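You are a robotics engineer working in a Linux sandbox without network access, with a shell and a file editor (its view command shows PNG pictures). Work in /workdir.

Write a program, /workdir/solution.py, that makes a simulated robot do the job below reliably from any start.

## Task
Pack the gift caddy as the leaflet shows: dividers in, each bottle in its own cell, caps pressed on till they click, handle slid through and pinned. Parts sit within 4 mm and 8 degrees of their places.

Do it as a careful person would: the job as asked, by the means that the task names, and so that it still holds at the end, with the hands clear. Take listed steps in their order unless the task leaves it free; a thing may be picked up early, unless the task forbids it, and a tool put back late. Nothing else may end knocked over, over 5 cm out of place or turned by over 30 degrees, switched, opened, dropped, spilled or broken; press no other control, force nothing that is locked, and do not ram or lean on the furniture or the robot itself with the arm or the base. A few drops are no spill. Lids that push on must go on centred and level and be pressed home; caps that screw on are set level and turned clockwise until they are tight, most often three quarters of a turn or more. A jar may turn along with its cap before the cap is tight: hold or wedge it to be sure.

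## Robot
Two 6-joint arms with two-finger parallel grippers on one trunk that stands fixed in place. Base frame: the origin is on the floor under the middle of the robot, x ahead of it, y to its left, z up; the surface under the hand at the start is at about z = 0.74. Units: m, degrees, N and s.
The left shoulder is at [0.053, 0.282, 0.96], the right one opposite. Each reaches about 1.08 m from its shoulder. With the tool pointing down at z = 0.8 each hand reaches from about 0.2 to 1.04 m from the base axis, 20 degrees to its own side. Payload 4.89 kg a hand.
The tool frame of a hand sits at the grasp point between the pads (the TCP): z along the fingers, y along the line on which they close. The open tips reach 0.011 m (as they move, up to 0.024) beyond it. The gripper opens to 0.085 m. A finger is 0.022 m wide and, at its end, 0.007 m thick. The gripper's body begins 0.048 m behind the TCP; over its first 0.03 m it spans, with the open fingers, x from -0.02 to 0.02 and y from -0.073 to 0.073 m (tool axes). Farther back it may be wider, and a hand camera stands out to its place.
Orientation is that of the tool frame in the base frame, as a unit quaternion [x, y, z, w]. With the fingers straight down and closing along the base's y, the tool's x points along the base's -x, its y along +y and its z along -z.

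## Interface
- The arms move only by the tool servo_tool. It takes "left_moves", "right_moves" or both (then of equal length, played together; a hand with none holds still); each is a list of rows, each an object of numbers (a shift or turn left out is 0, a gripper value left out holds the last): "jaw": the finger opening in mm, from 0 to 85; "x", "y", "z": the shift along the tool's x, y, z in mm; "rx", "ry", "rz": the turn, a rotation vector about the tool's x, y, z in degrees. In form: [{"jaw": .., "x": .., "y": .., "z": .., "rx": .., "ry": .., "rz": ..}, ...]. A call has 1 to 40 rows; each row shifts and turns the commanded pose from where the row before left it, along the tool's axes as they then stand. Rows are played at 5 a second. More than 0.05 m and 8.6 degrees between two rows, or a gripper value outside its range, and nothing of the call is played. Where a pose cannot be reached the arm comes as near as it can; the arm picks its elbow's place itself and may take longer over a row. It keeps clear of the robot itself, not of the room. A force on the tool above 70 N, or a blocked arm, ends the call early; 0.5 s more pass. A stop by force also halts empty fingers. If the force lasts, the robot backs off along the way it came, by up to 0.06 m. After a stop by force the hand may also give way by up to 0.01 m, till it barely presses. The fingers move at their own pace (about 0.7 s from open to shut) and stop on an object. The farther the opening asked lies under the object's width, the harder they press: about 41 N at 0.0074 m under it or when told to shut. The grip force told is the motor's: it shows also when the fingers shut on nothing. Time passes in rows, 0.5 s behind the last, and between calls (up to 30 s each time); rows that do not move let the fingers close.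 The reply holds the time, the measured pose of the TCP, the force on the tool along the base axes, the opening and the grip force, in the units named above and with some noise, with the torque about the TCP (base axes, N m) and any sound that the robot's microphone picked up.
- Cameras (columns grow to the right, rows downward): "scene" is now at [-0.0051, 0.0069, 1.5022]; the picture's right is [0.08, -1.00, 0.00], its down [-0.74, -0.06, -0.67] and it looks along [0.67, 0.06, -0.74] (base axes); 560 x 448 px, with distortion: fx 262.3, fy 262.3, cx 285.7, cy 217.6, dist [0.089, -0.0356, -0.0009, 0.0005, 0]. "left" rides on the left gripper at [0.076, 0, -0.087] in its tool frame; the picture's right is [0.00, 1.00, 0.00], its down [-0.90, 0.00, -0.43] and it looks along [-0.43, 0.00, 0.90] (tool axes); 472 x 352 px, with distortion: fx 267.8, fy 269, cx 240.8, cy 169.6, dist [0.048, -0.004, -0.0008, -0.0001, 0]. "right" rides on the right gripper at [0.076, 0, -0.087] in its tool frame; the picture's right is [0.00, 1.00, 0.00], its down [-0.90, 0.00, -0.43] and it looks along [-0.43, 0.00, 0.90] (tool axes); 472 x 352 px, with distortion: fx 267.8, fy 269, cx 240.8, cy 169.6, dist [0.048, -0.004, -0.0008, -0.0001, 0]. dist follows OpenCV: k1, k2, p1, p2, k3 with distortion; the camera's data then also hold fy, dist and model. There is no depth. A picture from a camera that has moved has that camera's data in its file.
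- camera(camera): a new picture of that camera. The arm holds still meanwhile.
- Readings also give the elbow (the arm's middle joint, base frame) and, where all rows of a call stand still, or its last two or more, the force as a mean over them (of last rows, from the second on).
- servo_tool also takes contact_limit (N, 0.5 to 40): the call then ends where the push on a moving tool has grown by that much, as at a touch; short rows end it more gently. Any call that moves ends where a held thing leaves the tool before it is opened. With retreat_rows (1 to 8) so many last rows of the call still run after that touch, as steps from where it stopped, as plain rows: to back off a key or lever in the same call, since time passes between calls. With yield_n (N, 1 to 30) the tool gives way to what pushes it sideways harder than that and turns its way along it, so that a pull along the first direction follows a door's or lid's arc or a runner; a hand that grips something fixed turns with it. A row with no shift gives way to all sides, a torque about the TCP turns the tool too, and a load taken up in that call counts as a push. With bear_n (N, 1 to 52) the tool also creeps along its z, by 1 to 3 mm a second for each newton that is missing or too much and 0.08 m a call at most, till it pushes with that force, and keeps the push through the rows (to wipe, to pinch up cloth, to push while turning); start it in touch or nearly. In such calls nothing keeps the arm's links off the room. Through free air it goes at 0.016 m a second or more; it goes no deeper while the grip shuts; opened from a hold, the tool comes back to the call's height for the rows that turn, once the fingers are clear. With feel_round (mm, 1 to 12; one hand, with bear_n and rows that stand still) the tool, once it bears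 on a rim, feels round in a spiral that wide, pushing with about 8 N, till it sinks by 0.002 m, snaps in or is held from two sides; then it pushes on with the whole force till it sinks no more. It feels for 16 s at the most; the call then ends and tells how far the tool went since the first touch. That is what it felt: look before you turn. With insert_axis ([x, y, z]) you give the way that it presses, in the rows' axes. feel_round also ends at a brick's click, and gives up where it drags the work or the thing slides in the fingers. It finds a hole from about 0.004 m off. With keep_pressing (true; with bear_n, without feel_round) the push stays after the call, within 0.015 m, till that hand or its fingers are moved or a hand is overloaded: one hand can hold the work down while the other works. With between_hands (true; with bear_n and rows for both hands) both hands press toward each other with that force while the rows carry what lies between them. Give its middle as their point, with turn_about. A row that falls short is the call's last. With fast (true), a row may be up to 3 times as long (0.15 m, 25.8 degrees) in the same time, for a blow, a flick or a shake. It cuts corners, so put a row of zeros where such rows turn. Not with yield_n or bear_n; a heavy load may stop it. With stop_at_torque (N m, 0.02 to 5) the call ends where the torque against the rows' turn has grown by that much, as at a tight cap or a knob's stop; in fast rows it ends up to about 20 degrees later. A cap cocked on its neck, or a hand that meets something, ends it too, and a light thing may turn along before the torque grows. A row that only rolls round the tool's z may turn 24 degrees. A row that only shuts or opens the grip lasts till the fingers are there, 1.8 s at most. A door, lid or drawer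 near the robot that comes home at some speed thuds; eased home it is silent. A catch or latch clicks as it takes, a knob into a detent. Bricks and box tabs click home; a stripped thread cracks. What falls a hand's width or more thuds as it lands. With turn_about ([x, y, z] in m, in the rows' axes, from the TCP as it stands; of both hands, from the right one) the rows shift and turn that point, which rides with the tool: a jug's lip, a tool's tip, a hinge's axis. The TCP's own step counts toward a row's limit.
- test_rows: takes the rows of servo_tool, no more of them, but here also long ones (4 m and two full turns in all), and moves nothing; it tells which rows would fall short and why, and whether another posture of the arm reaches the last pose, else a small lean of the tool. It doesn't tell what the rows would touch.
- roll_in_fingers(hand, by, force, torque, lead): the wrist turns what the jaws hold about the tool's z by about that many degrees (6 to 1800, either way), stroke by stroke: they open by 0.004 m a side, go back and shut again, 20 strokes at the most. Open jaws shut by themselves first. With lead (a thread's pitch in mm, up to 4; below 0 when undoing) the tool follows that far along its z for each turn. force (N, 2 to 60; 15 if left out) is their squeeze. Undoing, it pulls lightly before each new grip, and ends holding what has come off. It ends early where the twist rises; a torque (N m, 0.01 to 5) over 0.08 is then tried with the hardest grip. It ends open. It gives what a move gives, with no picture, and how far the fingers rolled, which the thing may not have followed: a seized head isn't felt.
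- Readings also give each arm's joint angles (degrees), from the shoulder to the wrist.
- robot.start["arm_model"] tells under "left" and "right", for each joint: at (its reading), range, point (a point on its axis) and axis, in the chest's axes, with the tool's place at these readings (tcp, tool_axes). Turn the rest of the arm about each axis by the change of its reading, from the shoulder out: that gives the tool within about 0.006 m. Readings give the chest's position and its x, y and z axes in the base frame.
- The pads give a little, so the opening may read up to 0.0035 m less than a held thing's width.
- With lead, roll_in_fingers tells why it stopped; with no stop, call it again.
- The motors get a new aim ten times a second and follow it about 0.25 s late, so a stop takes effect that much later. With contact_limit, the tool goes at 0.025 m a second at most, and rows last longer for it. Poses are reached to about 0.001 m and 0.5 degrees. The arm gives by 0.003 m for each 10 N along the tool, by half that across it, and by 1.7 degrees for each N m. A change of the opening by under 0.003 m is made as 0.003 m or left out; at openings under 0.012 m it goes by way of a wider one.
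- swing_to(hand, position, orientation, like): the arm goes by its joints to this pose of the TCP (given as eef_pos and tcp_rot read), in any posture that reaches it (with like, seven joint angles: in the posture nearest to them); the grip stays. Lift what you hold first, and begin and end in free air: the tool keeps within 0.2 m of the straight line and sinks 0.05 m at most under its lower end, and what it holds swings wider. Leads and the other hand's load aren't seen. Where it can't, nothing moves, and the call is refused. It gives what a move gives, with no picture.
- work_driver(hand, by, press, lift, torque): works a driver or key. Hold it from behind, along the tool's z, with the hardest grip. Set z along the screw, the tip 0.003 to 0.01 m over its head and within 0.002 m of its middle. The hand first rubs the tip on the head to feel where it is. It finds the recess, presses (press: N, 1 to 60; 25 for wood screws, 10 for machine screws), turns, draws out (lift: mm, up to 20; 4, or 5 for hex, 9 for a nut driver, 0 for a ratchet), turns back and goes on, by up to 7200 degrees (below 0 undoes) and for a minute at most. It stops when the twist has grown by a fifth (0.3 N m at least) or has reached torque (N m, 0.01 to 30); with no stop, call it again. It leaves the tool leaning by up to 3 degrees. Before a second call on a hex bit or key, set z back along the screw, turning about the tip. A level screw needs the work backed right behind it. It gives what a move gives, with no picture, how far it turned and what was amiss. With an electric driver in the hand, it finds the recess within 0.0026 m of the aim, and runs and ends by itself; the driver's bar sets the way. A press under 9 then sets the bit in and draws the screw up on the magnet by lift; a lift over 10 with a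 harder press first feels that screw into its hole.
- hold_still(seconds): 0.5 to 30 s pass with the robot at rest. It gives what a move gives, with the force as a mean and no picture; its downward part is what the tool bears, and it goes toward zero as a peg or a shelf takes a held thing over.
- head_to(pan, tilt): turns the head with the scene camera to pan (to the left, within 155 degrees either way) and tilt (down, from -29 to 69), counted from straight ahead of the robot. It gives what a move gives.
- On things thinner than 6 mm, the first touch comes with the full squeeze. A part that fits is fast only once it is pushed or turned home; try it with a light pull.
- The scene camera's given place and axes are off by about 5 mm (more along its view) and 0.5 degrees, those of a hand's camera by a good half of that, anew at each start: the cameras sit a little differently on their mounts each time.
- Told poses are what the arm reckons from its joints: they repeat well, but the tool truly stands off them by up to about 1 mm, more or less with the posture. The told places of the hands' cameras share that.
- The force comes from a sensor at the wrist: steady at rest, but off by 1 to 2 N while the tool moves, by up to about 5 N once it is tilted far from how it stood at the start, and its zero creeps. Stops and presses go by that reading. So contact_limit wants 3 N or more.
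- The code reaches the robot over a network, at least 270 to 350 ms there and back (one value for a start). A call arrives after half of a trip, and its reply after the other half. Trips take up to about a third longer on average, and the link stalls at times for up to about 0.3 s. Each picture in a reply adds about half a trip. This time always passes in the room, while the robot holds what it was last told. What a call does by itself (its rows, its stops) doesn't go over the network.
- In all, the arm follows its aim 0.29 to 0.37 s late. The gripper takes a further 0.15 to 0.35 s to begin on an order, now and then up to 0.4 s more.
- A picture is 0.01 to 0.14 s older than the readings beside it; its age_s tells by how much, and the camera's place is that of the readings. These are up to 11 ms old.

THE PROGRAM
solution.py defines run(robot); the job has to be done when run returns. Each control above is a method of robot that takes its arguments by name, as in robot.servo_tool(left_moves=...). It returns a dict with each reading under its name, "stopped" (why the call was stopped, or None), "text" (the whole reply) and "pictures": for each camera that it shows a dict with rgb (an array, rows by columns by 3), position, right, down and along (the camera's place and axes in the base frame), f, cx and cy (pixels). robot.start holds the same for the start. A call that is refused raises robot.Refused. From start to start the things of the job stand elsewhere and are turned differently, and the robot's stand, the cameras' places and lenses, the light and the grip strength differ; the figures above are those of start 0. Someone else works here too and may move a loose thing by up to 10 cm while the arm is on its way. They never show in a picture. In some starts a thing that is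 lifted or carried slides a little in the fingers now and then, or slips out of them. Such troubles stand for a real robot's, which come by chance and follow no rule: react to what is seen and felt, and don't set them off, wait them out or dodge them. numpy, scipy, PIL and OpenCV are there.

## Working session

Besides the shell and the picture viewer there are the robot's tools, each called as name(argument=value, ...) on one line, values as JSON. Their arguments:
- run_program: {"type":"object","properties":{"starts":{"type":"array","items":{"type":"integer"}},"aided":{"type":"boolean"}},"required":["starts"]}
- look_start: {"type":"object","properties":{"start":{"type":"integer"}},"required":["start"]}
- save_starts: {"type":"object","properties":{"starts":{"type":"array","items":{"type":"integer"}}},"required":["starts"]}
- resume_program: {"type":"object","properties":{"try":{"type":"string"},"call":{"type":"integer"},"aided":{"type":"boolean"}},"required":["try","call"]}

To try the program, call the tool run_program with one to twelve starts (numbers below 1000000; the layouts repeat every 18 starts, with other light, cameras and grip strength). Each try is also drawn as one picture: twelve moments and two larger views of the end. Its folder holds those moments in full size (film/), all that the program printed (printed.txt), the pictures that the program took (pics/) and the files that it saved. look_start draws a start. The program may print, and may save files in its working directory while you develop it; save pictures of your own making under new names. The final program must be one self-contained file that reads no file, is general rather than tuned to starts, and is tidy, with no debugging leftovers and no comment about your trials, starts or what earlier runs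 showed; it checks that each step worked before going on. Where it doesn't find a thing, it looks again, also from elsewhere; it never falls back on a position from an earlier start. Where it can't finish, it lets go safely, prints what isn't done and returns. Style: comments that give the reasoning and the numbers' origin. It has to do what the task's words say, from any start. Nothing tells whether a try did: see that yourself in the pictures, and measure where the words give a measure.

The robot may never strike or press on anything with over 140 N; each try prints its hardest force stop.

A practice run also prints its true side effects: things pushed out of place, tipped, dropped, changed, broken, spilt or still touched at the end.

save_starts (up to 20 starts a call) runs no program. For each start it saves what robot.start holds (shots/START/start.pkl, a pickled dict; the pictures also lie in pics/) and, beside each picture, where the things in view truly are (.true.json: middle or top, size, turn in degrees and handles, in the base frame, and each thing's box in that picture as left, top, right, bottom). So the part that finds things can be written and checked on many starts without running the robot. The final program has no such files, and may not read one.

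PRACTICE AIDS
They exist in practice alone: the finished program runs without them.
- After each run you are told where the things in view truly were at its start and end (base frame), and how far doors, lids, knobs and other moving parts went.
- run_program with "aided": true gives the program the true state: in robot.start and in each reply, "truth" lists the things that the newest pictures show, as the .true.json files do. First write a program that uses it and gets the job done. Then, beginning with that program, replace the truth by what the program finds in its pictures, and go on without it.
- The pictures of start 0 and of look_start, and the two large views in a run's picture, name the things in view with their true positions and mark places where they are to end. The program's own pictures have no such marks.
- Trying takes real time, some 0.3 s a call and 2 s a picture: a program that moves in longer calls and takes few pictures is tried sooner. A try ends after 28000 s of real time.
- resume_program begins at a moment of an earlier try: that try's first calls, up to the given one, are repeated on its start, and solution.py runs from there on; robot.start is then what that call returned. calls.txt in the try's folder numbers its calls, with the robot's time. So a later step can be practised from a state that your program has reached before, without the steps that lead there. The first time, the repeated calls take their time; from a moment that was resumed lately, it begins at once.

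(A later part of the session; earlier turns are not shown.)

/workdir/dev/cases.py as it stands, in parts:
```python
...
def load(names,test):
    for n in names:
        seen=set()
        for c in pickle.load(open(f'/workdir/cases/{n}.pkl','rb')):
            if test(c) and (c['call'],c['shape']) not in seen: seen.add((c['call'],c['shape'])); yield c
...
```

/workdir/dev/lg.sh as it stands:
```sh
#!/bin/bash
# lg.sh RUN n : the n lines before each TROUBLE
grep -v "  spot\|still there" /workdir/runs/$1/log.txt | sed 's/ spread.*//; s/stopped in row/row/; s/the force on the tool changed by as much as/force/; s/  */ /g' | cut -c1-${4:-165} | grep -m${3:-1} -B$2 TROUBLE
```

```bash
cd /workdir && sed -n 392,500p runs/018_start35/log.txt | sed 's/ spread.*//; s/stopped in row/row/; s/the force on the tool changed by as much as/force/; s/  */ /g' | cut -c1-150
```

```text
[232 538s] === step 13
[232 538s] plan cap 7.3 left
[232 538s] travel right [ 450. -490. 1080.] room 21 h 185 False [0. 0.]
[233 544s] travel left [789.6 261.1 827.1] room 40 h 185 False [0. 0.]
[235 548s] fit196 cap 0.77/123 moved [-0.8 -0.7 0. 0. 0. 0. ]
[238 554s] grasp [-0.7 0.6 -0.2 0. -0.5 0.3] w 24.9 [-0.5 0.8 -0.3]
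[239 556s] travel left [636.6 208.3 944.8] room 26 h 185 False [0. 0.]
[241 560s] fit197 caddy 0.97/185 moved [-0.7 0.5 -1.4 0.1 0.2 -0.2]
[241 560s] fit198 green bottle 0.91/225 moved [ 0. 0.2 -0. 0. -0. -0. ]
[241 560s] fit199 cap 0.92/100 moved [-0.2 0.1 -0.2 -0. -0. -0. ]
[241 560s] fit200 cap 0.94/104 moved [ 1.9 0.1 0.2 -0. -1. -0. ]
[241 560s] hold vs grip [ 0.8 0.1 0.4 0. -0. 0. ]
[241 560s] off [25.8 0.2 65.7 -0.1 -0.2 0.3]
[244 570s] stop left row 17 (left hand): force [0. 0.9 1. ]
[244 570s] end [-0.5 0.5 4.7 -0.2 0.2 -0.2] [0. 0.9 1. ]
[245 572s] stop left row 5 (left hand): force w [0. 1.2 0. ]
[245 572s] end [ 0.1 -0.1 4.6 0.3 -0.4 -0.2] [0. 1.2 0. ]
[248 578s] fit201 caddy 0.97/198 moved [ 0.1 -0.2 0.1 -0. 0.1 0. ]
[248 578s] fit202 green bottle 0.84/209 moved [ 0.1 0.1 -0. -0. 0. -0. ]
[248 578s] fit203 cap 0.91/99 moved [ 0. 0. -0.1 -0. -0. -0. ]
[248 578s] fit204 cap 0.93/103 moved [ 1.9 0. 0.5 -0.1 -0.9 -0. ]
[248 578s] hold vs grip [ 0.8 0.1 0.5 0. -0.1 0. ]
[248 578s] off [25.1 0.1 63.3 0.3 -0.2 -0.2]
[251 588s] stop left row 17 (left hand): force [-0.1 0.3 0.7]
[251 588s] end [-0.6 0.5 4.3 0.1 -0.2 -0.2] [-0.1 0.3 0.7]
[252 590s] stop left row 5 (left hand): force w [0.5 0.9 0.3]
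[252 590s] end [0.3 0.4 4.4 0.4 0.2 0.2] [0.5 0.9 0.3]
[253 607s] said ['the left tool went since the first touch: [-0.0002, -0.0006, 0.0]']
[253 607s] felt [ 0.1 -0.4 -0.2]
[254 609s] stop left row 5 (left hand): force w [-0.4 0.7 1.8]
[254 609s] end [ 1. 0.6 4.3 0.1 -0.4 -0.8] [-0.4 0.7 1.8]
[257 615s] fit205 caddy 0.96/195 moved [ 0. 0.3 -0.2 -0. -0. 0. ]
[257 615s] fit206 green bottle 0.90/245 moved [ 1.2 -0.5 0.1 -0. 0. -0. ]
[257 615s] fit207 cap 0.86/94 moved [ 0.1 -0. -0.1 -0. -0. 0. ]
[257 615s] fit208 cap 0.93/102 moved [ 1.4 -0. 0.6 -0. 3.1 0. ]
[257 615s] hold vs grip [ 0.8 0.1 0.6 0. -0.1 -0. ]
[257 615s] off [23.8 0.1 63.2 0.3 0.3 0.1]
[260 625s] stop left row 17 (left hand): force [-0.5 0.7 0.4]
[260 625s] end [ 0. 0.4 4.2 0. -0.3 -0.4] [-0.5 0.7 0.4]
[261 627s] stop left row 5 (left hand): force w [0. 1.4 0.9]
[261 627s] end [-0.3 -0.1 4.2 0.1 0.2 0.1] [0. 1.4 0.9]
[262 644s] said ['the left tool went since the first touch: [-0.001, 0.0006, 0.0]']
[262 644s] felt [-0.8 0.6 -0.1]
[263 646s] stop left row 4 (left hand): force w [-0.4 1.6 0.5]
[263 646s] end [-0.7 -0.6 4.3 -0.1 0.2 0.5] [-0.4 1.6 0.5]
[266 652s] fit209 caddy 0.96/173 moved [-0.1 -0.2 -0. -0. -0.1 -0. ]
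[266 652s] fit210 green bottle 0.90/246 moved [ 0.1 -0.4 0.1 -0. -0. -0. ]
[266 652s] fit211 cap 0.86/94 moved [ 0.1 0. -0.1 -0. -0. 0. ]
[266 652s] fit212 cap 0.93/103 moved [ 1.4 0. 0.6 -0. 3.1 0. ]
[266 652s] hold vs grip [ 0.7 0.1 0.6 0.1 -0.1 -0. ]
[266 652s] off [25.5 0.5 63.6 0.4 -0.1 0. ]
[269 662s] stop left row 17 (left hand): force [0.2 1.3 0.8]
[269 662s] end [-0.2 0.3 4.2 -0.2 -0.1 0.1] [0.2 1.3 0.8]
[270 664s] stop left row 5 (left hand): force w [-0.5 1.1 0.8]
[270 664s] end [-0.3 0. 4.2 0.3 -0.2 0.1] [-0.5 1.1 0.8]
[271 681s] said ['the left tool went since the first touch: [-0.0005, -0.0002, 0.0]']
[271 681s] felt [-0.2 -0.1 -0.2]
[272 683s] stop left row 4 (left hand): force w [0.3 1.3 2.3]
[272 683s] end [-0.3 -0.1 4.1 0.2 -0.1 -1.1] [0.3 1.3 2.3]
[274 688s] TROUBLE the cap does not go in
[277 688s] travel left [ 450. 490. 1080.] room 30 h 185 False [0. 0.]
[277 688s] travel right [ 450. -490. 1080.] room 40 h 0 False [0. 0.]
[277 688s] travel left [775.7 -30.1 787.7] room 17 h 185 False [0. 0.]
[277 688s] set aside cap [775. -30.] 0 left
[277 688s] travel left [775.7 -30.1 787.7] room 17 h 185 False [0. 0.]
[279 694s] fit213 cap 0.80/87 moved [ 0.1 -0.1 -0. -0. 0. 0. ]
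[279 694s] fit214 cap 1.00/111 moved [ 1.3 -0.1 0.6 -0.1 4.2 0. ]
[279 694s] hold vs grip [-2.6 0. 3.1 0.1 4.1 -0. ]
[280 699s] down [ 0.3 -0.4 -2.2 0. 0.2 -0.1] [-0.3 0.9 1.6]
[282 703s] travel left [ 450. 490. 1080.] room 40 h 185 False [0. 0.]
[305 734s] fit215 caddy 0.96/2069 moved [ 0.2 0.2 -0. 0. -0. -0.1]
[305 734s] fit216 rack 0.96/857 moved [-0. -0.1 0. 0. 0. 0. ]
[305 734s] fit217 cap 0.93/749 moved [-0.4 -0.1 0. 0. 0. 0. ]
[305 734s] fit218 cap 0.87/711 moved [-0.1 -0. 0. 0. 0. 0. ]
[305 734s] fit219 cap 0.93/756 moved [-0. 0. 0. 0. 0. 0.]
[305 734s] fit220 cap 0.92/717 moved [0.2 0. 0. 0. 0. 0. ]
[305 734s] fit221 cap 0.92/754 moved [0.1 0.1 0. 0. 0. 0. ]
[305 734s] fit222 handle 0.94/1532 moved [-0.2 0.1 0. 0. 0. 0. ]
[305 734s] fit223 pin 0.74/740 moved [-3.4 -0. 0. 0. 0. -1.2]
[305 734s] survey: missing []
[305 734s] plan cap 7.3 right
[305 734s] travel right [774.6 -30.1 827.1] room 40 h 185 False [0. 0.]
[307 743s] fit224 cap 0.97/155 moved [-0.4 -0.2 0. 0. 0. 0. ]
[310 749s] grasp [-0.9 0.5 0.2 0.1 0. -0.1] w 24.3 [0.1 0.1 0.2]
[311 751s] travel right [636.3 206.5 943. ] room 17 h 185 False [0. 0.]
[313 755s] fit225 caddy 0.96/171 moved [ 0.2 -0.5 0.9 0. -0.1 0.1]
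[313 755s] fit226 green bottle 0.85/235 moved [-0. 0. 0. 0. -0. -0.]
[313 755s] fit227 cap 0.82/82 moved [-0.3 0.1 -0.3 0. -0. -0. ]
[313 755s] fit228 cap 0.89/90 moved [ 0.8 0. 0.6 -0. 2.5 -0. ]
[313 755s] hold vs grip [ 1.3 0.1 0.1 -0. -0. 0. ]
[313 755s] off [25.2 1.2 64. -0.3 0.4 -0.1]
[316 766s] stop right row 17 (right hand): force [-0.2 0.1 1.3]
[316 766s] end [-0.2 0.6 3.2 0.1 0.1 -0. ] [-0.2 0.1 1.3]
[317 768s] stop right row 5 (right hand): force [0.4 0. 1.3]
[317 768s] end [-0.4 -0.2 3.1 0.1 0.1 -0. ] [0.4 0. 1.3]
[320 771s] fit229 caddy 0.99/278 moved [-0.1 0.2 0. 0. 0. -0. ]
[320 771s] fit230 cap 0.94/151 moved [ 0.4 0. -0. -0. 0. 0. ]
[320 771s] fit231 cap 0.94/151 moved [ 0.2 0. -3.7 -0. 0. 0. ]
[320 771s] seated cap [ 0.4 0. -0. 0. 0. 0. ]
[323 777s] stop right row 7 (right hand): force [ 0.3 -0.2 2. ]
[323 777s] press -2.4 [ 0.3 -0.2 2. ] False
[324 779s] press -2.1 [0.3 0.2 5.9] False
[325 780s] press -2.0 [ 0. -0.1 9.6] False
[326 782s] press -1.9 [-0.3 0.5 12.6] False
[327 783s] press -1.8 [ 0.5 -0.3 15.9] False
[328 785s] press -1.7 [-0.1 -0.8 21.1] False
[329 786s] press -1.3 [-0.4 0.2 24.5] False
[330 788s] said ['heard: snap']
[330 788s] press -0.8 [-1.2 -0.3 26.2] True
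```

```bash
cd /workdir && sed -n 676,770p runs/018_start35/log.txt | sed 's/ spread.*//; s/stopped in row/row/; s/the force on the tool changed by as much as/force/; s/  */ /g' | cut -c1-150
```

```text
[474 1125s] === step 19
[474 1125s] plan pin 2.0 None
[474 1125s] plan pin 2.0 None
[474 1125s] TROUBLE no hand can take the pin where it is
[477 1125s] travel left [ 450. 490. 1080.] room 40 h 185 False [0. 0.]
[477 1125s] travel right [ 450. -490. 1080.] room 40 h 185 False [0. 0.]
[477 1125s] travel right [ 450. -490. 1080.] room 40 h 185 False [0. 0.]
[478 1134s] travel left [ 450. 490. 1080.] room 40 h 185 False [0. 0.]
[501 1164s] fit293 caddy 0.97/1764 moved [-0.3 0.1 -0. 0. -0. -0.2]
[501 1164s] fit294 rack 0.95/846 moved [-0.1 -0.1 0. 0. 0. 0. ]
[501 1164s] fit295 pin 0.73/730 moved [ 3.3 -0.1 0. 0. 0. 1.1]
[501 1164s] survey: missing []
[501 1164s] plan pin 2.0 None
[501 1164s] plan pin 2.0 None
[501 1164s] TROUBLE no hand can take the pin where it is
[504 1164s] travel left [ 450. 490. 1080.] room 40 h 0 False [0. 0.]
[504 1164s] travel right [ 450. -490. 1080.] room 40 h 0 False [0. 0.]
[526 1197s] fit296 caddy 0.97/1775 moved [ 0. 0. 0. -0. 0. 0.]
[526 1197s] fit297 rack 0.96/858 moved [ 0.1 -0.1 0. 0. 0. -0.1]
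[526 1197s] fit298 pin 0.71/712 moved [2.7 0.3 0. 0. 0. 0.6]
[526 1197s] survey: missing []
[526 1197s] plan pin 2.0 None
[526 1197s] plan pin 2.0 None
[526 1197s] plan pin 2.0 None
[526 1197s] plan pin 2.0 None
[526 1197s] plan pin 2.0 None
[526 1197s] plan pin 2.0 None
[526 1197s] plan pin 2.0 None
[526 1197s] plan pin 12.4 left
[526 1197s] relocate pin [880. 330.] -105 left
[526 1197s] travel left [1047.2 328.6 820.4] room 11 h 320 True [-200. 0.]
[528 1208s] fit299 pin 0.52/109 moved [-1.9 -1. 1. -0. -3.2 -3.2]
[528 1208s] TROUBLE the pin is not where it was
[531 1208s] travel left [ 450. 490. 1080.] room 15 h 320 True [-200. 0.]
[531 1208s] travel right [ 450. -490. 1080.] room 40 h 0 False [0. 0.]
[531 1208s] travel left [ 450. 490. 1080.] room 15 h 320 True [-200. 0.]
[554 1247s] fit300 caddy 0.97/1776 moved [ 0. -0.1 0. 0. -0. -0. ]
[554 1247s] fit301 rack 0.96/859 moved [-0.1 0.3 0. 0. 0. -0. ]
[554 1247s] fit302 pin 0.72/600 moved [ 4.1 -0.1 0. 0. 0. 1.9]
[554 1247s] fit303 pin 0.53/427 moved [ -2.8 3.3 0. 0. 0. -10. ]
[554 1247s] spot pin 0.87 0.72 600 [565.6 443.2]
[554 1247s] fit304 pin 0.44/259 moved [ 3.6 -4.5 0. 0. 0. -12.8]
[554 1247s] fit305 pin 0.44/235 moved [ -3.4 0.9 0. 0. 0. -18.1]
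[554 1247s] spot pin 0.77 0.44 259 [584.8 471.2]
[554 1247s] fit306 pin 0.47/257 moved [-8.8 3. 0. 0. 0. -1.2]
[554 1247s] fit307 pin 0.29/163 moved [ 9.3 -10.1 0. 0. 0. 5.5]
[554 1247s] spot pin 0.72 0.47 257 [566.8 459. ]
[554 1247s] fit308 pin 0.28/318 moved [-1. 3.1 0. 0. 0. 7.7]
[554 1247s] fit309 pin 0.28/277 moved [ 7.6 5.6 0. 0. 0. -5.3]
[554 1247s] spot pin 0.56 0.28 318 [1061.1 432.5]
[554 1247s] survey: missing []
[554 1247s] plan pin 2.0 None
[554 1247s] plan pin 2.0 None
[554 1247s] plan pin 12.4 left
[554 1247s] relocate pin [760. 465.] -105 left
[554 1247s] travel left [554.7 446.3 820.4] room 40 h 185 False [0. 0.]
[556 1260s] fit310 pin 0.62/118 moved [ 0.2 -2.1 2.1 -0. 0.7 0.7]
[559 1267s] grasp [-0.8 0.4 -1.2 -0.1 -0.3 0. ] w 52.5 [-0.6 0. 3.3]
[560 1269s] travel left [760.8 464.8 786.3] room 23 h 185 False [0. 0.]
[562 1273s] fit311 pin 0.86/119 moved [ 0.3 -0.1 -0.2 -0. 0. -0.1]
[562 1273s] fit312 pin 0.89/126 moved [ 0.1 3.3 -2.1 6.9 0.1 -0.2]
[562 1273s] hold vs grip [ 0.9 -0.3 1.5 -0. 0. 0.1]
[563 1278s] stop left row 13 (left hand): force [0.2 1. 0.3]
[563 1278s] down [ 0.1 -0.8 1.5 -0. 0.1 0.1] [0.2 1. 0.3]
[566 1281s] fit313 pin 0.84/158 moved [-0.3 -1.5 0. 0. 0. -1.4]
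[566 1281s] plan pin 12.4 left
[566 1281s] travel left [768.7 500.1 825.9] room 31 h 0 False [0. 0.]
[568 1286s] fit314 pin 0.81/179 moved [0.1 1.1 0. 0. 0. 0.7]
[571 1292s] grasp [ 0. -0.1 -0.2 -0.2 -0.2 -0.2] w 17.7 [0.7 0.7 0.6]
[572 1294s] travel left [661.2 134. 988.3] room 18 h 230 False [0. 0.]
[573 1299s] lookout 0.58
[573 1299s] travel right [ 494.4 45.7 1011. ] room 40 h 185 False [0. 0.]
[575 1303s] fit315 caddy 0.91/224 moved [-0.6 0.1 -0.4 0. -0.2 0.1]
[576 1303s] fit316 caddy 0.92/463 moved [ 1. 0.5 1.7 0.1 0. -0. ]
[576 1303s] fit317 handle 0.96/418 moved [ 0.5 -0.1 0. 0. -0. -0. ]
[576 1303s] fit318 pin 0.73/224 moved [ 0.2 -0.7 -0.5 -0. -0. -0.1]
[576 1303s] fit319 pin 0.80/260 moved [-2.4 -0.6 -2.3 -0. -0.9 -0.4]
[576 1303s] hold vs grip [-0.2 0.6 0.7 -0.1 0. 0.1]
[576 1303s] off [-49.3 -0.8 0.5 -0. 0.2 -0.1]
[579 1309s] fit320 caddy 0.93/152 moved [ 0.3 0.1 -0.2 0.1 -0. 0.1]
[580 1309s] fit321 caddy 0.92/454 moved [ 0.6 0.5 1.9 0.1 0.1 -0.1]
[580 1309s] fit322 handle 0.95/356 moved [-0. 0.1 -0.1 0. -0. -0. ]
[580 1309s] fit323 pin 0.85/279 moved [ 0.1 -0.3 -1.3 -0. -0.1 -0. ]
[580 1309s] fit324 pin 0.87/285 moved [-2.8 -0.3 -1.4 -0. -1. -0.2]
[580 1309s] hold vs grip [-1.1 0.8 1.7 -0.1 0.1 0.1]
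[580 1309s] off [-27.1 -0.3 -0.9 -0. -0.1 0.2]
[581 1316s] stop left row 20 (left hand): force [-0.1 1.6 0.3]
[581 1316s] end [-0.4 -0. 0.3 0. -0.2 0.1] [-0.1 1.6 0.3]
[584 1319s] fit325 caddy 0.92/226 moved [ 0.4 0.3 0.4 0. 0.1 -0.1]
[585 1319s] fit326 caddy 0.93/447 moved [ 0.3 0.2 1.4 0.1 -0. -0. ]
[585 1319s] fit327 pin 0.90/269 moved [ 0.3 0.7 0.5 0. -0. 0. ]
[585 1319s] fit328 pin 0.90/269 moved [ 4.3 0.7 0.5 0. -0. 0. ]
[585 1319s] seated pin [0.3 0.7 0.5 0. 0. 0. ]
[585 1319s] === step 20
[585 1319s] travel left [ 450. 490. 1080.] room 40 h 185 False [0. 0.]
```

```bash
cd /workdir && grep -n "spot pin\|survey: missing\| pin 0\." runs/018_start35/log.txt | sed 's/ spread.*//' | head -30; python3 dev/pp.py 018_start35 2 f295 f299 f302 f310
```

```text
80:[22 26s]     fit43 pin 0.33/384 moved [ 5.8 -1.8  0.   0.   0.   2.1]
81:[22 26s]     fit44 pin 0.36/393 moved [  0.9   8.1   0.    0.    0.  -13.4]
82:[22 26s]   spot pin 0.81 0.36 393 [568.  445.4]
83:[22 26s]     fit45 pin 0.47/445 moved [ 2.1  8.6  0.   0.   0.  -5.7]
84:[22 26s]     fit46 pin 0.54/579 moved [ 7.7 -8.3  0.   0.   0.   5.9]
85:[22 26s]   spot pin 0.75 0.54 579 [565.7 457.2]
86:[22 26s]     fit47 pin 0.24/253 moved [6.3 3.5 0.  0.  0.  8.1]
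87:[22 26s]     fit48 pin 0.24/231 moved [ 3.2 -6.   0.   0.   0.   0.5]
88:[22 26s]   spot pin 0.58 0.24 231 [1027.9   32.5]
89:[22 26s]     fit49 pin 0.28/320 moved [ -2.1  -5.1   0.    0.    0.  -12.3]
90:[22 26s]     fit50 pin 0.38/378 moved [9.8 4.4 0.  0.  0.  5.8]
91:[22 26s]   spot pin 0.56 0.38 378 [1067.7  444.4]
92:[22 26s]     fit51 pin 0.34/396 moved [ 1.7 -3.3  0.   0.   0.   3.7]
93:[22 26s]     fit52 pin 0.33/387 moved [-3.1  3.2  0.   0.   0.  21. ]
94:[22 26s]   spot pin 0.46 0.34 396 [507.6 112. ]
95:[22 26s]     fit53 pin 0.32/338 moved [ 2.6  1.2  0.   0.   0.  -6.4]
96:[22 26s]     fit54 pin 0.31/327 moved [  1.4  -2.3   0.    0.    0.  -17.5]
97:[22 26s]   spot pin 0.45 0.32 338 [505.7  78.7]
98:[22 26s]     fit55 pin 0.38/234 moved [-1.4  5.2  0.   0.   0.   7.8]
99:[22 26s]     fit56 pin 0.37/274 moved [ 8.4 -0.6  0.   0.   0.  29.1]
100:[22 26s]   spot pin 0.45 0.38 234 [1155.8   23.3]
101:[22 26s]     fit57 pin 0.47/546 moved [-4.4  0.7  0.   0.   0.  -6.4]
102:[22 26s]     fit58 pin 0.51/529 moved [  1.5  -4.2   0.    0.    0.  -14.7]
103:[22 26s]   spot pin 0.45 0.51 529 [1043.2  273.7]
104:[22 26s]     fit59 pin 0.47/575 moved [-1.3  0.3  0.   0.   0.  -6.5]
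105:[22 26s]     fit60 pin 0.42/480 moved [-4.3 -4.3  0.   0.   0.  -4.1]
106:[22 26s]   spot pin 0.44 0.47 575 [1044.   238.6]
107:[22 26s]     fit61 pin 0.40/298 moved [-3.2 -0.9  0.   0.   0.  -5.5]
108:[22 26s]     fit62 pin 0.36/210 moved [14.9  6.1  0.   0.   0.  -8.7]
109:[22 26s]   spot pin 0.44 0.4 298 [1130.9   22.6]
```

View /workdir/pics/a.png

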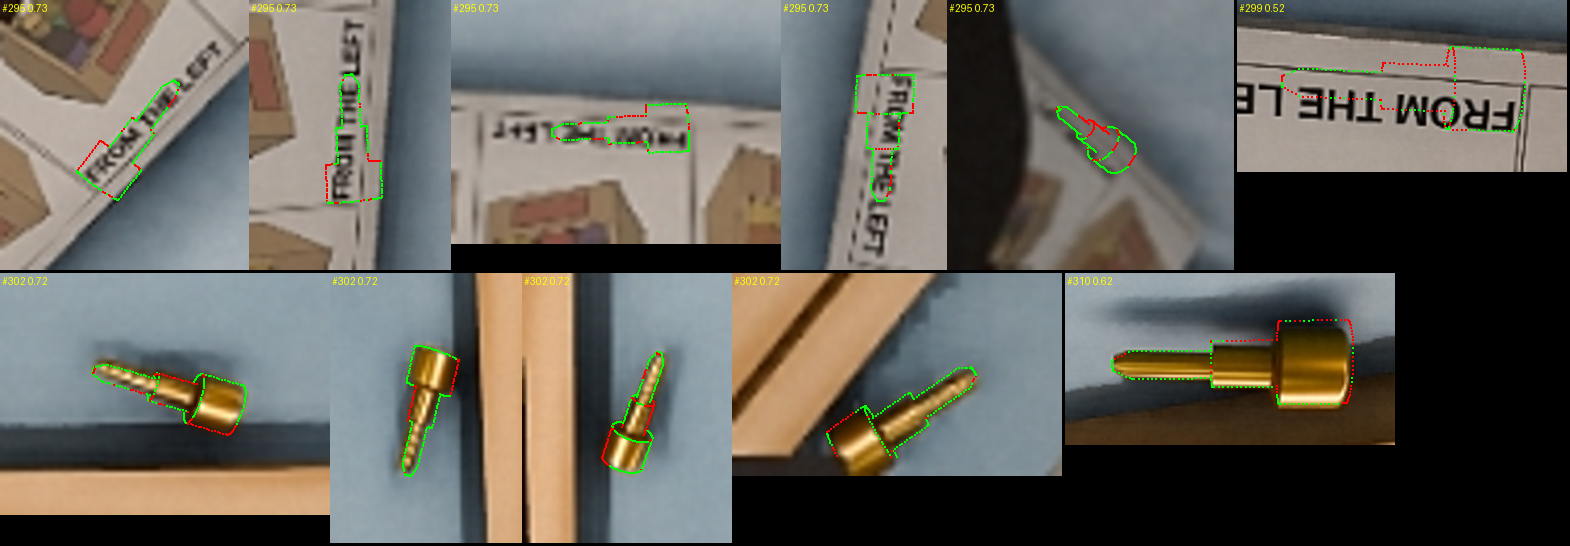

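```bash
cd /workdir && grep -n "spot pin\|survey: missing" runs/018_start35/log.txt | sed 's/ spread.*//' | head -40; cat dev/idt.py; cat dev/h5.py | head -40
```

```text
82:[22 26s]   spot pin 0.81 0.36 393 [568.  445.4]
85:[22 26s]   spot pin 0.75 0.54 579 [565.7 457.2]
88:[22 26s]   spot pin 0.58 0.24 231 [1027.9   32.5]
91:[22 26s]   spot pin 0.56 0.38 378 [1067.7  444.4]
94:[22 26s]   spot pin 0.46 0.34 396 [507.6 112. ]
97:[22 26s]   spot pin 0.45 0.32 338 [505.7  78.7]
100:[22 26s]   spot pin 0.45 0.38 234 [1155.8   23.3]
103:[22 26s]   spot pin 0.45 0.51 529 [1043.2  273.7]
106:[22 26s]   spot pin 0.44 0.47 575 [1044.   238.6]
109:[22 26s]   spot pin 0.44 0.4 298 [1130.9   22.6]
112:[22 26s]   spot pin 0.44 0.3 332 [507.8  34. ]
115:[22 26s]   spot pin 0.44 0.33 200 [ 952.8 -448.6]
118:[22 26s]   spot pin 0.44 0.51 627 [1040.4  209. ]
121:[22 26s]   spot pin 0.44 0.73 697 [1059.1  335.2]
122:[22 26s] survey: missing []
366:[208 482s] survey: missing []
471:[305 734s] survey: missing []
687:[501 1164s] survey: missing []
696:[526 1197s] survey: missing []
716:[554 1247s]   spot pin 0.87 0.72 600 [565.6 443.2]
719:[554 1247s]   spot pin 0.77 0.44 259 [584.8 471.2]
722:[554 1247s]   spot pin 0.72 0.47 257 [566.8 459. ]
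725:[554 1247s]   spot pin 0.56 0.28 318 [1061.1  432.5]
726:[554 1247s] survey: missing []
from h5 import *
import json,_all
L=[]; _all.note=lambda *a:L.append(' '.join(map(str,a)))
for n in sys.argv[1:]:
    V,st=survey_views(n); S=Scene(); t=time.time(); L.clear(); sv=Survey(V); S.identify(sv)
    old=Scene()
    for p,v in zip(old.parts,st['parts']): p.local=v['local']; p.holder=None if v['holder'] is None else old.parts[v['holder']]
    d=[max([min([np.linalg.norm((p.pose-q.pose)[:3,3]) for q in old.parts if q.kind is p.kind and q.pose is not None and (p.kind is not BOTTLE_KIND or q.name==p.name)] or [999]) for p in S.parts if p.pose is not None])]
    print(n,'missing',[p.name for p in S.missing()],'maxdiff',np.round(d,1),f'{time.time()-t:.0f}s',flush=True)
    open(f'/tmp/idt_{n}.txt','w').write('\n'.join(L))
from rl import *
def survey_views(name,first=1):
    log,views,st=load_run(name)
    ks=[k for k in sorted(views) if k>=first][:14]
    return [views[k] for k in ks],st
if __name__=='__main__':
  for n in (1,2,3,4,5,6,8,9,10,12,13,14):
    V,st=survey_views(f'011_start{n}'); S=Scene()
    for p,v in zip(S.parts,st['parts']): p.local=v['local']; p.holder=None if v['holder'] is None else S.parts[v['holder']]
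    out=[]
    for p in (S.dividers[0],S.caps[0],S.caps[3],S.pin,S.handle):
        O=[q.body for q in S.parts if q is not p]; c=p.kind.shape.corners; pts=place(p.pose,(c+c.mean(0))/2)
        col=np.concatenate([sample(v.colour,v.project(pts[v.sees(pts,O)])) for v in V if v.sees(pts,O).any()])
        out.append(str(np.median(col,0).astype(int)))
    rack=S.rack.pose; vs=sorted(V,key=lambda v:np.linalg.norm(v.eye-rack[:3,3]))[:6]; sh=[]
    for shape in (LONG_DIVIDER,SHORT_DIVIDER):
        sh.append([round(float(Fit(shape,rack@shift(0,y,6),vs,(1,1.5,0,0,0,1),[(RACK,rack)]).share),2) for y in (35,0,-35)])
    print(n,*out,sh,flush=True)
```

```bash
cd /workdir && ls shots | head -30; python3 - <<'E'
import json,glob,numpy as np
for s in sorted(glob.glob('shots/*'),key=lambda s:int(s.split('/')[1])):
    T={}
    for f in glob.glob(s+'/pics/*.true.json'):
        d=json.load(open(f))
        for t in (d if isinstance(d,list) else d.get('things',d.get('truth'))):
            T[t['name']]=t
    if s.endswith('/0'): print(list(T.values())[0], list(T))
    out=[]
    for n,t in T.items():
        p=t.get('middle') or t.get('top')
        out.append((n,np.round(np.array(p)*1000).astype(int).tolist(),np.round(np.array(t.get('size',[0]))*1000).astype(int).tolist()))
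    print(s,[o for o in out if o[1][0]>850])
E
```

```text
0
1
10
11
12
13
14
15
16
17
2
3
4
5
6
7
8
9
{'name': 'gift caddy', 'centre': [0.805, 0.104, 0.825], 'size': [0.156, 0.101, 0.17], 'yaw': 179.0, 'tilt': 0, 'foot_top_z': [0.74, 0.91], 'box': [123, 220, 190, 354]} ['gift caddy', 'long divider', 'short divider', 'purple soy miniature', 'red chilli oil miniature', 'yellow sesame oil miniature', 'blue vinegar miniature', 'green pepper oil miniature', 'white rice wine miniature', 'caddy handle', 'handle pin', 'gift cap']Traceback (most recent call last):
  File "<stdin>", line 12, in <module>
TypeError: unsupported operand type(s) for *: 'NoneType' and 'int'
```

```bash
cd /workdir && python3 - <<'E'
import json,glob,numpy as np
for s in sorted(glob.glob('shots/*'),key=lambda s:int(s.split('/')[1])):
    T={}
    for f in glob.glob(s+'/pics/*.true.json'):
        d=json.load(open(f))
        for t in (d if isinstance(d,list) else d.get('things',d.get('truth'))):
            T[(t['name'],tuple(t['centre']))]=t
    P=np.array([t['centre'] for t in T.values()])*1000
    k=P[:,0].argmax()
    print(s,len(P),P.min(0)[:2],P.max(0)[:2],list(T)[k][0])
E
python3 dev/pp.py 018_start35 2 F0 F11
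```

```text
shots/0 16 [ 541. -237.] [821. 488.] white rice wine miniature
shots/1 16 [ 550. -293.] [1032.  562.] green pepper oil miniature
shots/2 16 [ 476. -343.] [806. 312.] yellow sesame oil miniature
shots/3 16 [ 542. -242.] [914. 516.] yellow sesame oil miniature
shots/4 16 [ 468. -337.] [816. 435.] gift cap
shots/5 16 [ 446. -287.] [816. 499.] yellow sesame oil miniature
shots/6 16 [ 451. -265.] [823. 330.] purple soy miniature
shots/7 16 [ 555. -328.] [903. 452.] handle pin
shots/8 16 [ 460. -280.] [802. 477.] green pepper oil miniature
shots/9 16 [ 523. -205.] [948. 469.] blue vinegar miniature
shots/10 16 [ 554. -345.] [957. 364.] purple soy miniature
shots/11 16 [ 505. -219.] [911. 471.] blue vinegar miniature
shots/12 16 [ 444. -210.] [840. 481.] gift cap
shots/13 16 [ 554. -237.] [893. 468.] gift cap
shots/14 16 [ 529. -332.] [837. 488.] blue vinegar miniature
shots/15 16 [ 467. -323.] [845. 344.] white rice wine miniature
shots/16 16 [ 620. -351.] [963. 461.] gift cap
shots/17 16 [ 565. -305.] [919. 460.] caddy handle
```

View /workdir/pics/a.png

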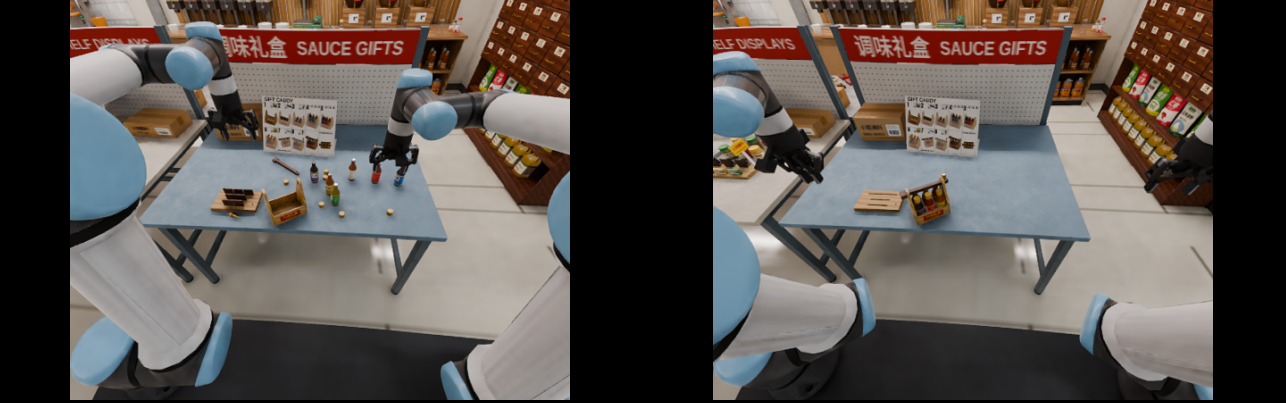

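```bash
cd /workdir && python3 - <<'E'
import glob,re
for k in ('pin','cap','handle'):
    rows=[]
    for f in sorted(glob.glob('runs/01[458]_*/log.txt')):
        for l in open(f):
            m=re.search(r'spot '+k+r' (\S+) (\S+) (\d+) \[\s*(\S+)\s+(\S+?)\s*\]',l)
            if m: rows.append((float(m[1]),float(m[2]),int(m[3]),float(m[4]),float(m[5]),f.split('/')[1]))
    good=[r for r in rows if r[1]+r[0]/4>0.72]
    print(k,len(rows),len(good))
    print(' low score', sorted(good)[:10])
    print(' low share', sorted(good,key=lambda r:r[1])[:10])
E
```

```text
pin 158 36
 low score [(0.44, 0.73, 697, 1059.1, 335.2, '018_start35'), (0.73, 0.75, 625, 565.5, 443.3, '015_start35'), (0.75, 0.54, 579, 565.7, 457.2, '018_start35'), (0.77, 0.53, 529, 597.1, 206.2, '018_start40'), (0.87, 0.72, 600, 565.6, 443.2, '018_start35'), (0.9, 0.79, 531, 446.6, 497.7, '014_start23'), (0.92, 0.74, 839, 445.2, 70.6, '015_start30'), (0.92, 0.78, 772, 830.2, 458.7, '015_start25'), (0.93, 0.77, 861, 451.2, 71.3, '018_start48'), (0.93, 0.81, 780, 550.3, 497.1, '018_start19')]
 low share [(0.77, 0.53, 529, 597.1, 206.2, '018_start40'), (0.75, 0.54, 579, 565.7, 457.2, '018_start35'), (0.94, 0.7, 788, 721.7, 257.3, '015_start34'), (0.94, 0.72, 809, 721.9, 257.3, '018_start34'), (0.87, 0.72, 600, 565.6, 443.2, '018_start35'), (0.44, 0.73, 697, 1059.1, 335.2, '018_start35'), (0.92, 0.74, 839, 445.2, 70.6, '015_start30'), (0.98, 0.74, 877, 813.6, 153.5, '018_start42'), (0.73, 0.75, 625, 565.5, 443.3, '015_start35'), (0.94, 0.76, 847, 451.1, 71.2, '018_start48')]
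cap 284 178
 low score [(0.48, 0.68, 114, 865.5, -558.1, '018_start40'), (0.57, 0.62, 209, 1169.6, 696.4, '015_start25'), (0.82, 0.93, 680, 873.5, -351.2, '018_start34'), (0.82, 0.95, 775, 988.3, -222.0, '018_start34'), (0.83, 0.93, 458, 452.7, -340.9, '018_start48'), (0.83, 0.94, 772, 988.4, -222.0, '015_start34'), (0.84, 0.94, 692, 873.5, -351.3, '015_start34'), (0.84, 0.95, 467, 453.1, -340.7, '015_start30'), (0.85, 0.96, 688, 486.5, 4.6, '014_start22'), (0.89, 0.91, 734, 937.6, -160.6, '015_start34')]
 low share [(0.57, 0.62, 209, 1169.6, 696.4, '015_start25'), (0.96, 0.68, 557, 728.4, 79.6, '018_start39'), (0.48, 0.68, 114, 865.5, -558.1, '018_start40'), (0.99, 0.8, 592, 636.0, -208.5, '015_start29'), (0.99, 0.81, 606, 640.8, -145.1, '014_start32'), (0.96, 0.83, 680, 485.5, 5.1, '018_start40'), (0.97, 0.84, 631, 604.6, -185.9, '014_start20'), (0.98, 0.84, 618, 729.2, -100.8, '015_start18'), (0.96, 0.84, 684, 756.1, 119.3, '015_start19'), (0.97, 0.84, 644, 619.7, -214.8, '015_start34')]
handle 120 44
 low score [(0.44, 0.65, 995, 930.5, 196.4, '018_start36'), (0.45, 0.63, 1052, 982.6, 221.7, '015_start29'), (0.45, 0.66, 430, 754.1, 755.7, '014_start32'), (0.46, 0.61, 774, 965.6, 57.8, '015_start25'), (0.46, 0.61, 1032, 986.2, 276.4, '015_start25'), (0.47, 0.63, 894, 1009.8, 102.4, '015_start31'), (0.48, 0.61, 915, 926.4, 328.3, '015_start18'), (0.49, 0.6, 393, 1175.8, 613.0, '015_start31'), (0.49, 0.61, 788, 1054.9, 328.0, '015_start29'), (0.49, 0.61, 950, 884.7, -79.9, '014_start20')]
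 low share [(0.56, 0.59, 220, 1177.9, 654.6, '015_start19'), (0.49, 0.6, 393, 1175.8, 613.0, '015_start31'), (0.5, 0.6, 960, 876.5, 160.8, '018_start44'), (0.49, 0.61, 950, 884.7, -79.9, '014_start20'), (0.48, 0.61, 915, 926.4, 328.3, '015_start18'), (0.46, 0.61, 1032, 986.2, 276.4, '015_start25'), (0.46, 0.61, 774, 965.6, 57.8, '015_start25'), (0.49, 0.61, 788, 1054.9, 328.0, '015_start29'), (0.45, 0.63, 1052, 982.6, 221.7, '015_start29'), (0.47, 0.63, 894, 1009.8, 102.4, '015_start31')]
```

```bash
cd /workdir && python3 - <<'E'
import glob,re
for k in ('caddy','rack',r'\w+ bottle','pin','cap','handle'):
    rows=[]
    for f in sorted(glob.glob('runs/01[45678]_*/log.txt')):
        for l in open(f):
            m=re.search(r'spot '+k+r' (\S+) (\S+) (\d+) \[\s*(\S+)\s+(\S+?)\s*\]',l)
            if m: rows.append((round(float(m[2])+float(m[1])/2,2),float(m[1]),float(m[2]),int(m[3]),round(float(m[4])),round(float(m[5])),f.split('/')[1]))
    print(k,len(rows),[r for r in sorted(rows) if 0.9<r[0]<1.16])
E
```

```text
caddy 160 [(1.01, 0.36, 0.83, 1840, 484, 117, '014_start20'), (1.02, 0.36, 0.84, 1858, 484, 117, '014_start20'), (1.02, 0.36, 0.84, 1878, 484, 117, '014_start20'), (1.03, 0.39, 0.84, 1777, 484, 117, '014_start20'), (1.03, 0.39, 0.84, 1785, 484, 117, '014_start20'), (1.03, 0.39, 0.84, 1891, 484, 117, '014_start20'), (1.04, 0.4, 0.84, 1888, 484, 117, '014_start20'), (1.05, 0.39, 0.86, 1821, 484, 117, '014_start20')]
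rack 112 [(0.94, 0.61, 0.63, 158, 998, 752, '014_start20'), (0.98, 0.64, 0.66, 267, 1178, 534, '015_start29')]
\w+ bottle 370 [(0.99, 0.3, 0.84, 1294, 741, -128, '015_start41'), (0.99, 0.3, 0.84, 1298, 741, -128, '015_start41'), (1.01, 0.43, 0.79, 1107, 563, -288, '015_start41'), (1.02, 0.41, 0.82, 1279, 724, 298, '018_start45'), (1.02, 0.54, 0.75, 1266, 644, 51, '018_start39'), (1.05, 0.56, 0.77, 1291, 837, 5, '014_start32'), (1.06, 0.49, 0.82, 1330, 611, -338, '014_start22'), (1.06, 0.51, 0.81, 1218, 620, -193, '014_start22'), (1.07, 0.47, 0.84, 1146, 563, -288, '014_start23'), (1.08, 0.42, 0.87, 1359, 948, -58, '018_start45'), (1.08, 0.54, 0.81, 1270, 734, -8, '015_start30'), (1.08, 0.62, 0.77, 1143, 628, -237, '015_start18'), (1.09, 0.66, 0.76, 1130, 628, -238, '015_start18'), (1.1, 0.55, 0.83, 1078, 521, -283, '014_start22'), (1.1, 0.57, 0.82, 870, 565, -289, '014_start23'), (1.11, 0.6, 0.81, 1070, 555, -94, '014_start22'), (1.12, 0.6, 0.82, 1355, 733, -8, '018_start48'), (1.12, 0.73, 0.76, 1267, 731, 13, '015_start18'), (1.12, 0.79, 0.73, 1164, 543, 65, '018_start39'), (1.14, 0.57, 0.85, 1281, 627, -237, '018_start36'), (1.14, 0.61, 0.83, 1363, 619, 181, '018_start39'), (1.15, 0.52, 0.89, 1388, 742, -129, '014_start23'), (1.15, 0.59, 0.85, 1229, 693, -106, '014_start22'), (1.15, 0.71, 0.79, 1238, 588, -84, '015_start33'), (1.15, 0.77, 0.76, 1277, 845, -316, '015_start33'), (1.15, 0.85, 0.72, 848, 541, -68, '015_start18')]
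pin 158 [(0.92, 0.75, 0.54, 579, 566, 457, '018_start35'), (0.92, 0.77, 0.53, 529, 597, 206, '018_start40'), (0.95, 0.44, 0.73, 697, 1059, 335, '018_start35'), (1.11, 0.73, 0.75, 625, 566, 443, '015_start35')]
cap 284 [(0.91, 0.57, 0.62, 209, 1170, 696, '015_start25'), (0.92, 0.48, 0.68, 114, 866, -558, '018_start40')]
handle 120 [(0.96, 0.66, 0.63, 1077, 781, 254, '018_start42'), (1.02, 0.6, 0.72, 553, 1177, 460, '015_start28'), (1.15, 0.66, 0.82, 1082, 915, 562, '015_start19')]
```

```bash
cd /workdir && dev/lg.sh 018_start48 14 2; echo ------; dev/lg.sh 018_start49 16 2
```

```text
[44 104s] fit60 long divider 0.85/389 moved [ 0.3 0.3 2.3 0.2 -0.2 -0.1]
[44 104s] hold vs grip [ 0.1 -0.1 1.3 0.1 0.1 0.1]
[44 104s] off [ 0.9 0.1 172.5 0.6 -0.4 19.9]
[47 114s] fit61 caddy 0.91/197 moved [-0.8 0.8 0.3 0.2 0.1 -0.5]
[48 114s] fit62 caddy 0.97/387 moved [ 0.6 -0.7 0.8 -0. -0.2 0.3]
[48 114s] fit63 long divider 0.56/212 moved [-0.4 -0. 0.1 0. 0. -0. ]
[48 114s] fit64 long divider 0.57/217 moved [-0.5 -0. 3.1 0. 0. -0.1]
[48 114s] hold vs grip [-0.3 0. 1.1 0.1 0.1 0.1]
[48 114s] off [ 0.1 -0.6 54.3 0.2 0. 0.4]
[49 121s] end [-0.2 -0.4 10. -0.6 0. 0.3] [ 0.3 -0.1 0.4]
[52 125s] fit65 caddy 0.91/261 moved [ 0.4 -0.1 0.5 -0. -0. 0.2]
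[53 125s] fit66 caddy 0.96/500 moved [ 0.2 -0.6 0.2 -0.1 -0.1 0.2]
[53 125s] fit67 long divider 0.59/216 moved [-1.4 -0.1 -0. 0. 0. 0. ]
[53 125s] fit68 long divider 0.57/310 moved [ 3. -0.5 12.7 0. 0. 0. ]
[53 125s] TROUBLE the long divider is not in its place
--
[375 898s] stop left row 9 (left hand): force w [ 1.2 0.6 -0.3]
[375 898s] end [ 0.2 -0.4 -0.9 0.1 0.1 -0.1] [ 1.2 0.6 -0.3]
[378 901s] fit236 caddy 0.94/363 moved [ 1.6 -0.2 -1.7 -0. 0.1 -0.1]
[379 901s] fit237 caddy 0.92/347 moved [-1.6 0.3 0.8 0.1 0.1 0.2]
[379 901s] fit238 handle 0.91/404 moved [-0.2 -0.4 -0.2 0. -0. -0. ]
[379 901s] fit239 handle 0.92/405 moved [15.3 -0.4 -0.2 0. -0. -0. ]
[379 901s] seated handle [-0.2 -0.4 -0.2 0. -0. -0. ]
[379 901s] === step 19
[379 901s] plan pin 12.7 right
[379 901s] travel left [ 450. 490. 1080.] room 40 h 185 False [0. 0.]
[380 906s] travel right [424.6 100.5 825.9] room 31 h 185 False [0. 0.]
[382 910s] fit240 pin 0.70/138 moved [-0.8 0.6 0. 0. 0. 0.5]
[385 916s] grasp [ 0.1 -0.7 -0.3 -0.3 -0.1 -0.3] w 18.0 [-1.8 1.2 -0.7]
[386 919s] stop right row 6 (right hand): the held thing left the tool; the commanded [-2. 0.8 -1.8]
[386 919s] TROUBLE the pin slipped out of the fingers
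------
[24 60s] fit51 white bottle 0.87/256 moved [-0. -0.8 0. 0. 0. 0. ]
[27 67s] grasp [-0.5 -0. 0. 0.1 -0.1 -0.5] w 17.7 [ 0.3 -0.4 0.4]
[28 70s] travel left [715.5 -45. 887.9] room 38 h 185 False [0. 0.]
[30 74s] fit52 white bottle 0.85/198 moved [ 0.1 0.4 0.3 0.2 -0. -0. ]
[30 74s] fit53 white bottle 0.91/209 moved [-0.1 0.5 5.1 0.2 -0.5 -0. ]
[30 74s] hold vs grip [ 0.4 -0. -0.3 -0.2 -0. 0. ]
[31 78s] stop left row 14 (left hand): force [0.4 0.1 1.1]
[31 78s] down [ 1.8 0.3 0.1 0.1 -0.3 -0.1] [0.4 0.1 1.1]
[34 82s] fit54 white bottle 0.91/265 moved [1.3 0.3 0. 0. 0. 0. ]
[34 82s] place 99
[34 82s] place 199
[34 82s] place 299
[34 82s] relocate pin [565. 270.] -105 left
[34 82s] travel left [607.5 256.9 829.9] room 39 h 185 False [0. 0.]
[36 88s] fit55 pin 0.90/197 moved [ 0.2 -0.5 0. 0. 0. -1. ]
[39 95s] grasp [0.1 0.8 0.1 0.1 0. 0. ] w 0.0 [0.4 0.2 0.8]
[40 97s] TROUBLE the fingers missed the pin
--
[369 889s] seated cap [ 0.5 -0.4 -1.1 0. 0. 0. ]
[372 896s] stop right row 8 (right hand): force [-0.6 -0.1 1.9]
[372 896s] press -0.4 [-0.6 -0.1 1.9] False
[373 897s] press -0.2 [-0.8 0. 6.6] False
[374 899s] press -0.1 [-1.4 -0.8 11.2] False
[375 901s] press 0.1 [-0.3 -0.3 14.9] False
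[376 902s] press 0.3 [-0.7 -0.5 19.2] False
[377 904s] said ['heard: snap']
[377 904s] press 1.3 [-1.7 -1.7 23.2] True
[378 906s] === step 18
[378 906s] plan handle 3.8 left
[378 906s] travel right [ 450. -490. 1080.] room 20 h 185 False [0. 0.]
[379 910s] travel left [854.3 357.3 828.9] room 17 h 185 False [0. 0.]
[381 915s] fit238 handle 0.98/260 moved [ 0.1 -0.2 0. 0. 0. -0.1]
[384 922s] grasp [-0.5 -0.2 0.4 0. -0.1 0.1] w 32.0 [ 1.1 -0.1 0.2]
[385 924s] stop left row 6 (left hand): the held thing left the tool; the commanded p [ 0.8 -0.3 -1. ]
[385 924s] TROUBLE the handle slipped out of the fingers
```

```bash
cd /workdir && grep -h TROUBLE runs/018_*/log.txt | sed 's/.*TROUBLE//' | sort | uniq -c; grep -n "TROUBLE" runs/018_start48/log.txt; cat dev/ed.py
```

```text
      2  no hand can take the pin where it is
      1  the blue bottle slipped out of the fingers
      1  the cap does not go in
      4  the fingers missed the cap
      1  the fingers missed the pin
      1  the handle slipped out of the fingers
      1  the long divider is not in its place
      1  the pin has shifted in the fingers
      2  the pin is not where it was
      1  the pin slipped out of the fingers
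      1  the red bottle slipped out of the fingers
131:[53 125s] TROUBLE the long divider is not in its place
540:[386 919s] TROUBLE the pin slipped out of the fingers
562:[414 964s] TROUBLE the pin is not where it was
import re
def sub(f,a,b):
    p='/workdir/src/'+f; s=open(p).read(); assert s.count(a)==1,(f,a,s.count(a)); open(p,'w').write(s.replace(a,b))
def between(f,a,b,new):
    p='/workdir/src/'+f; s=open(p).read(); i=s.index(a); j=s.index(b,i) if b else len(s); open(p,'w').write(s[:i]+new+s[j:])
```

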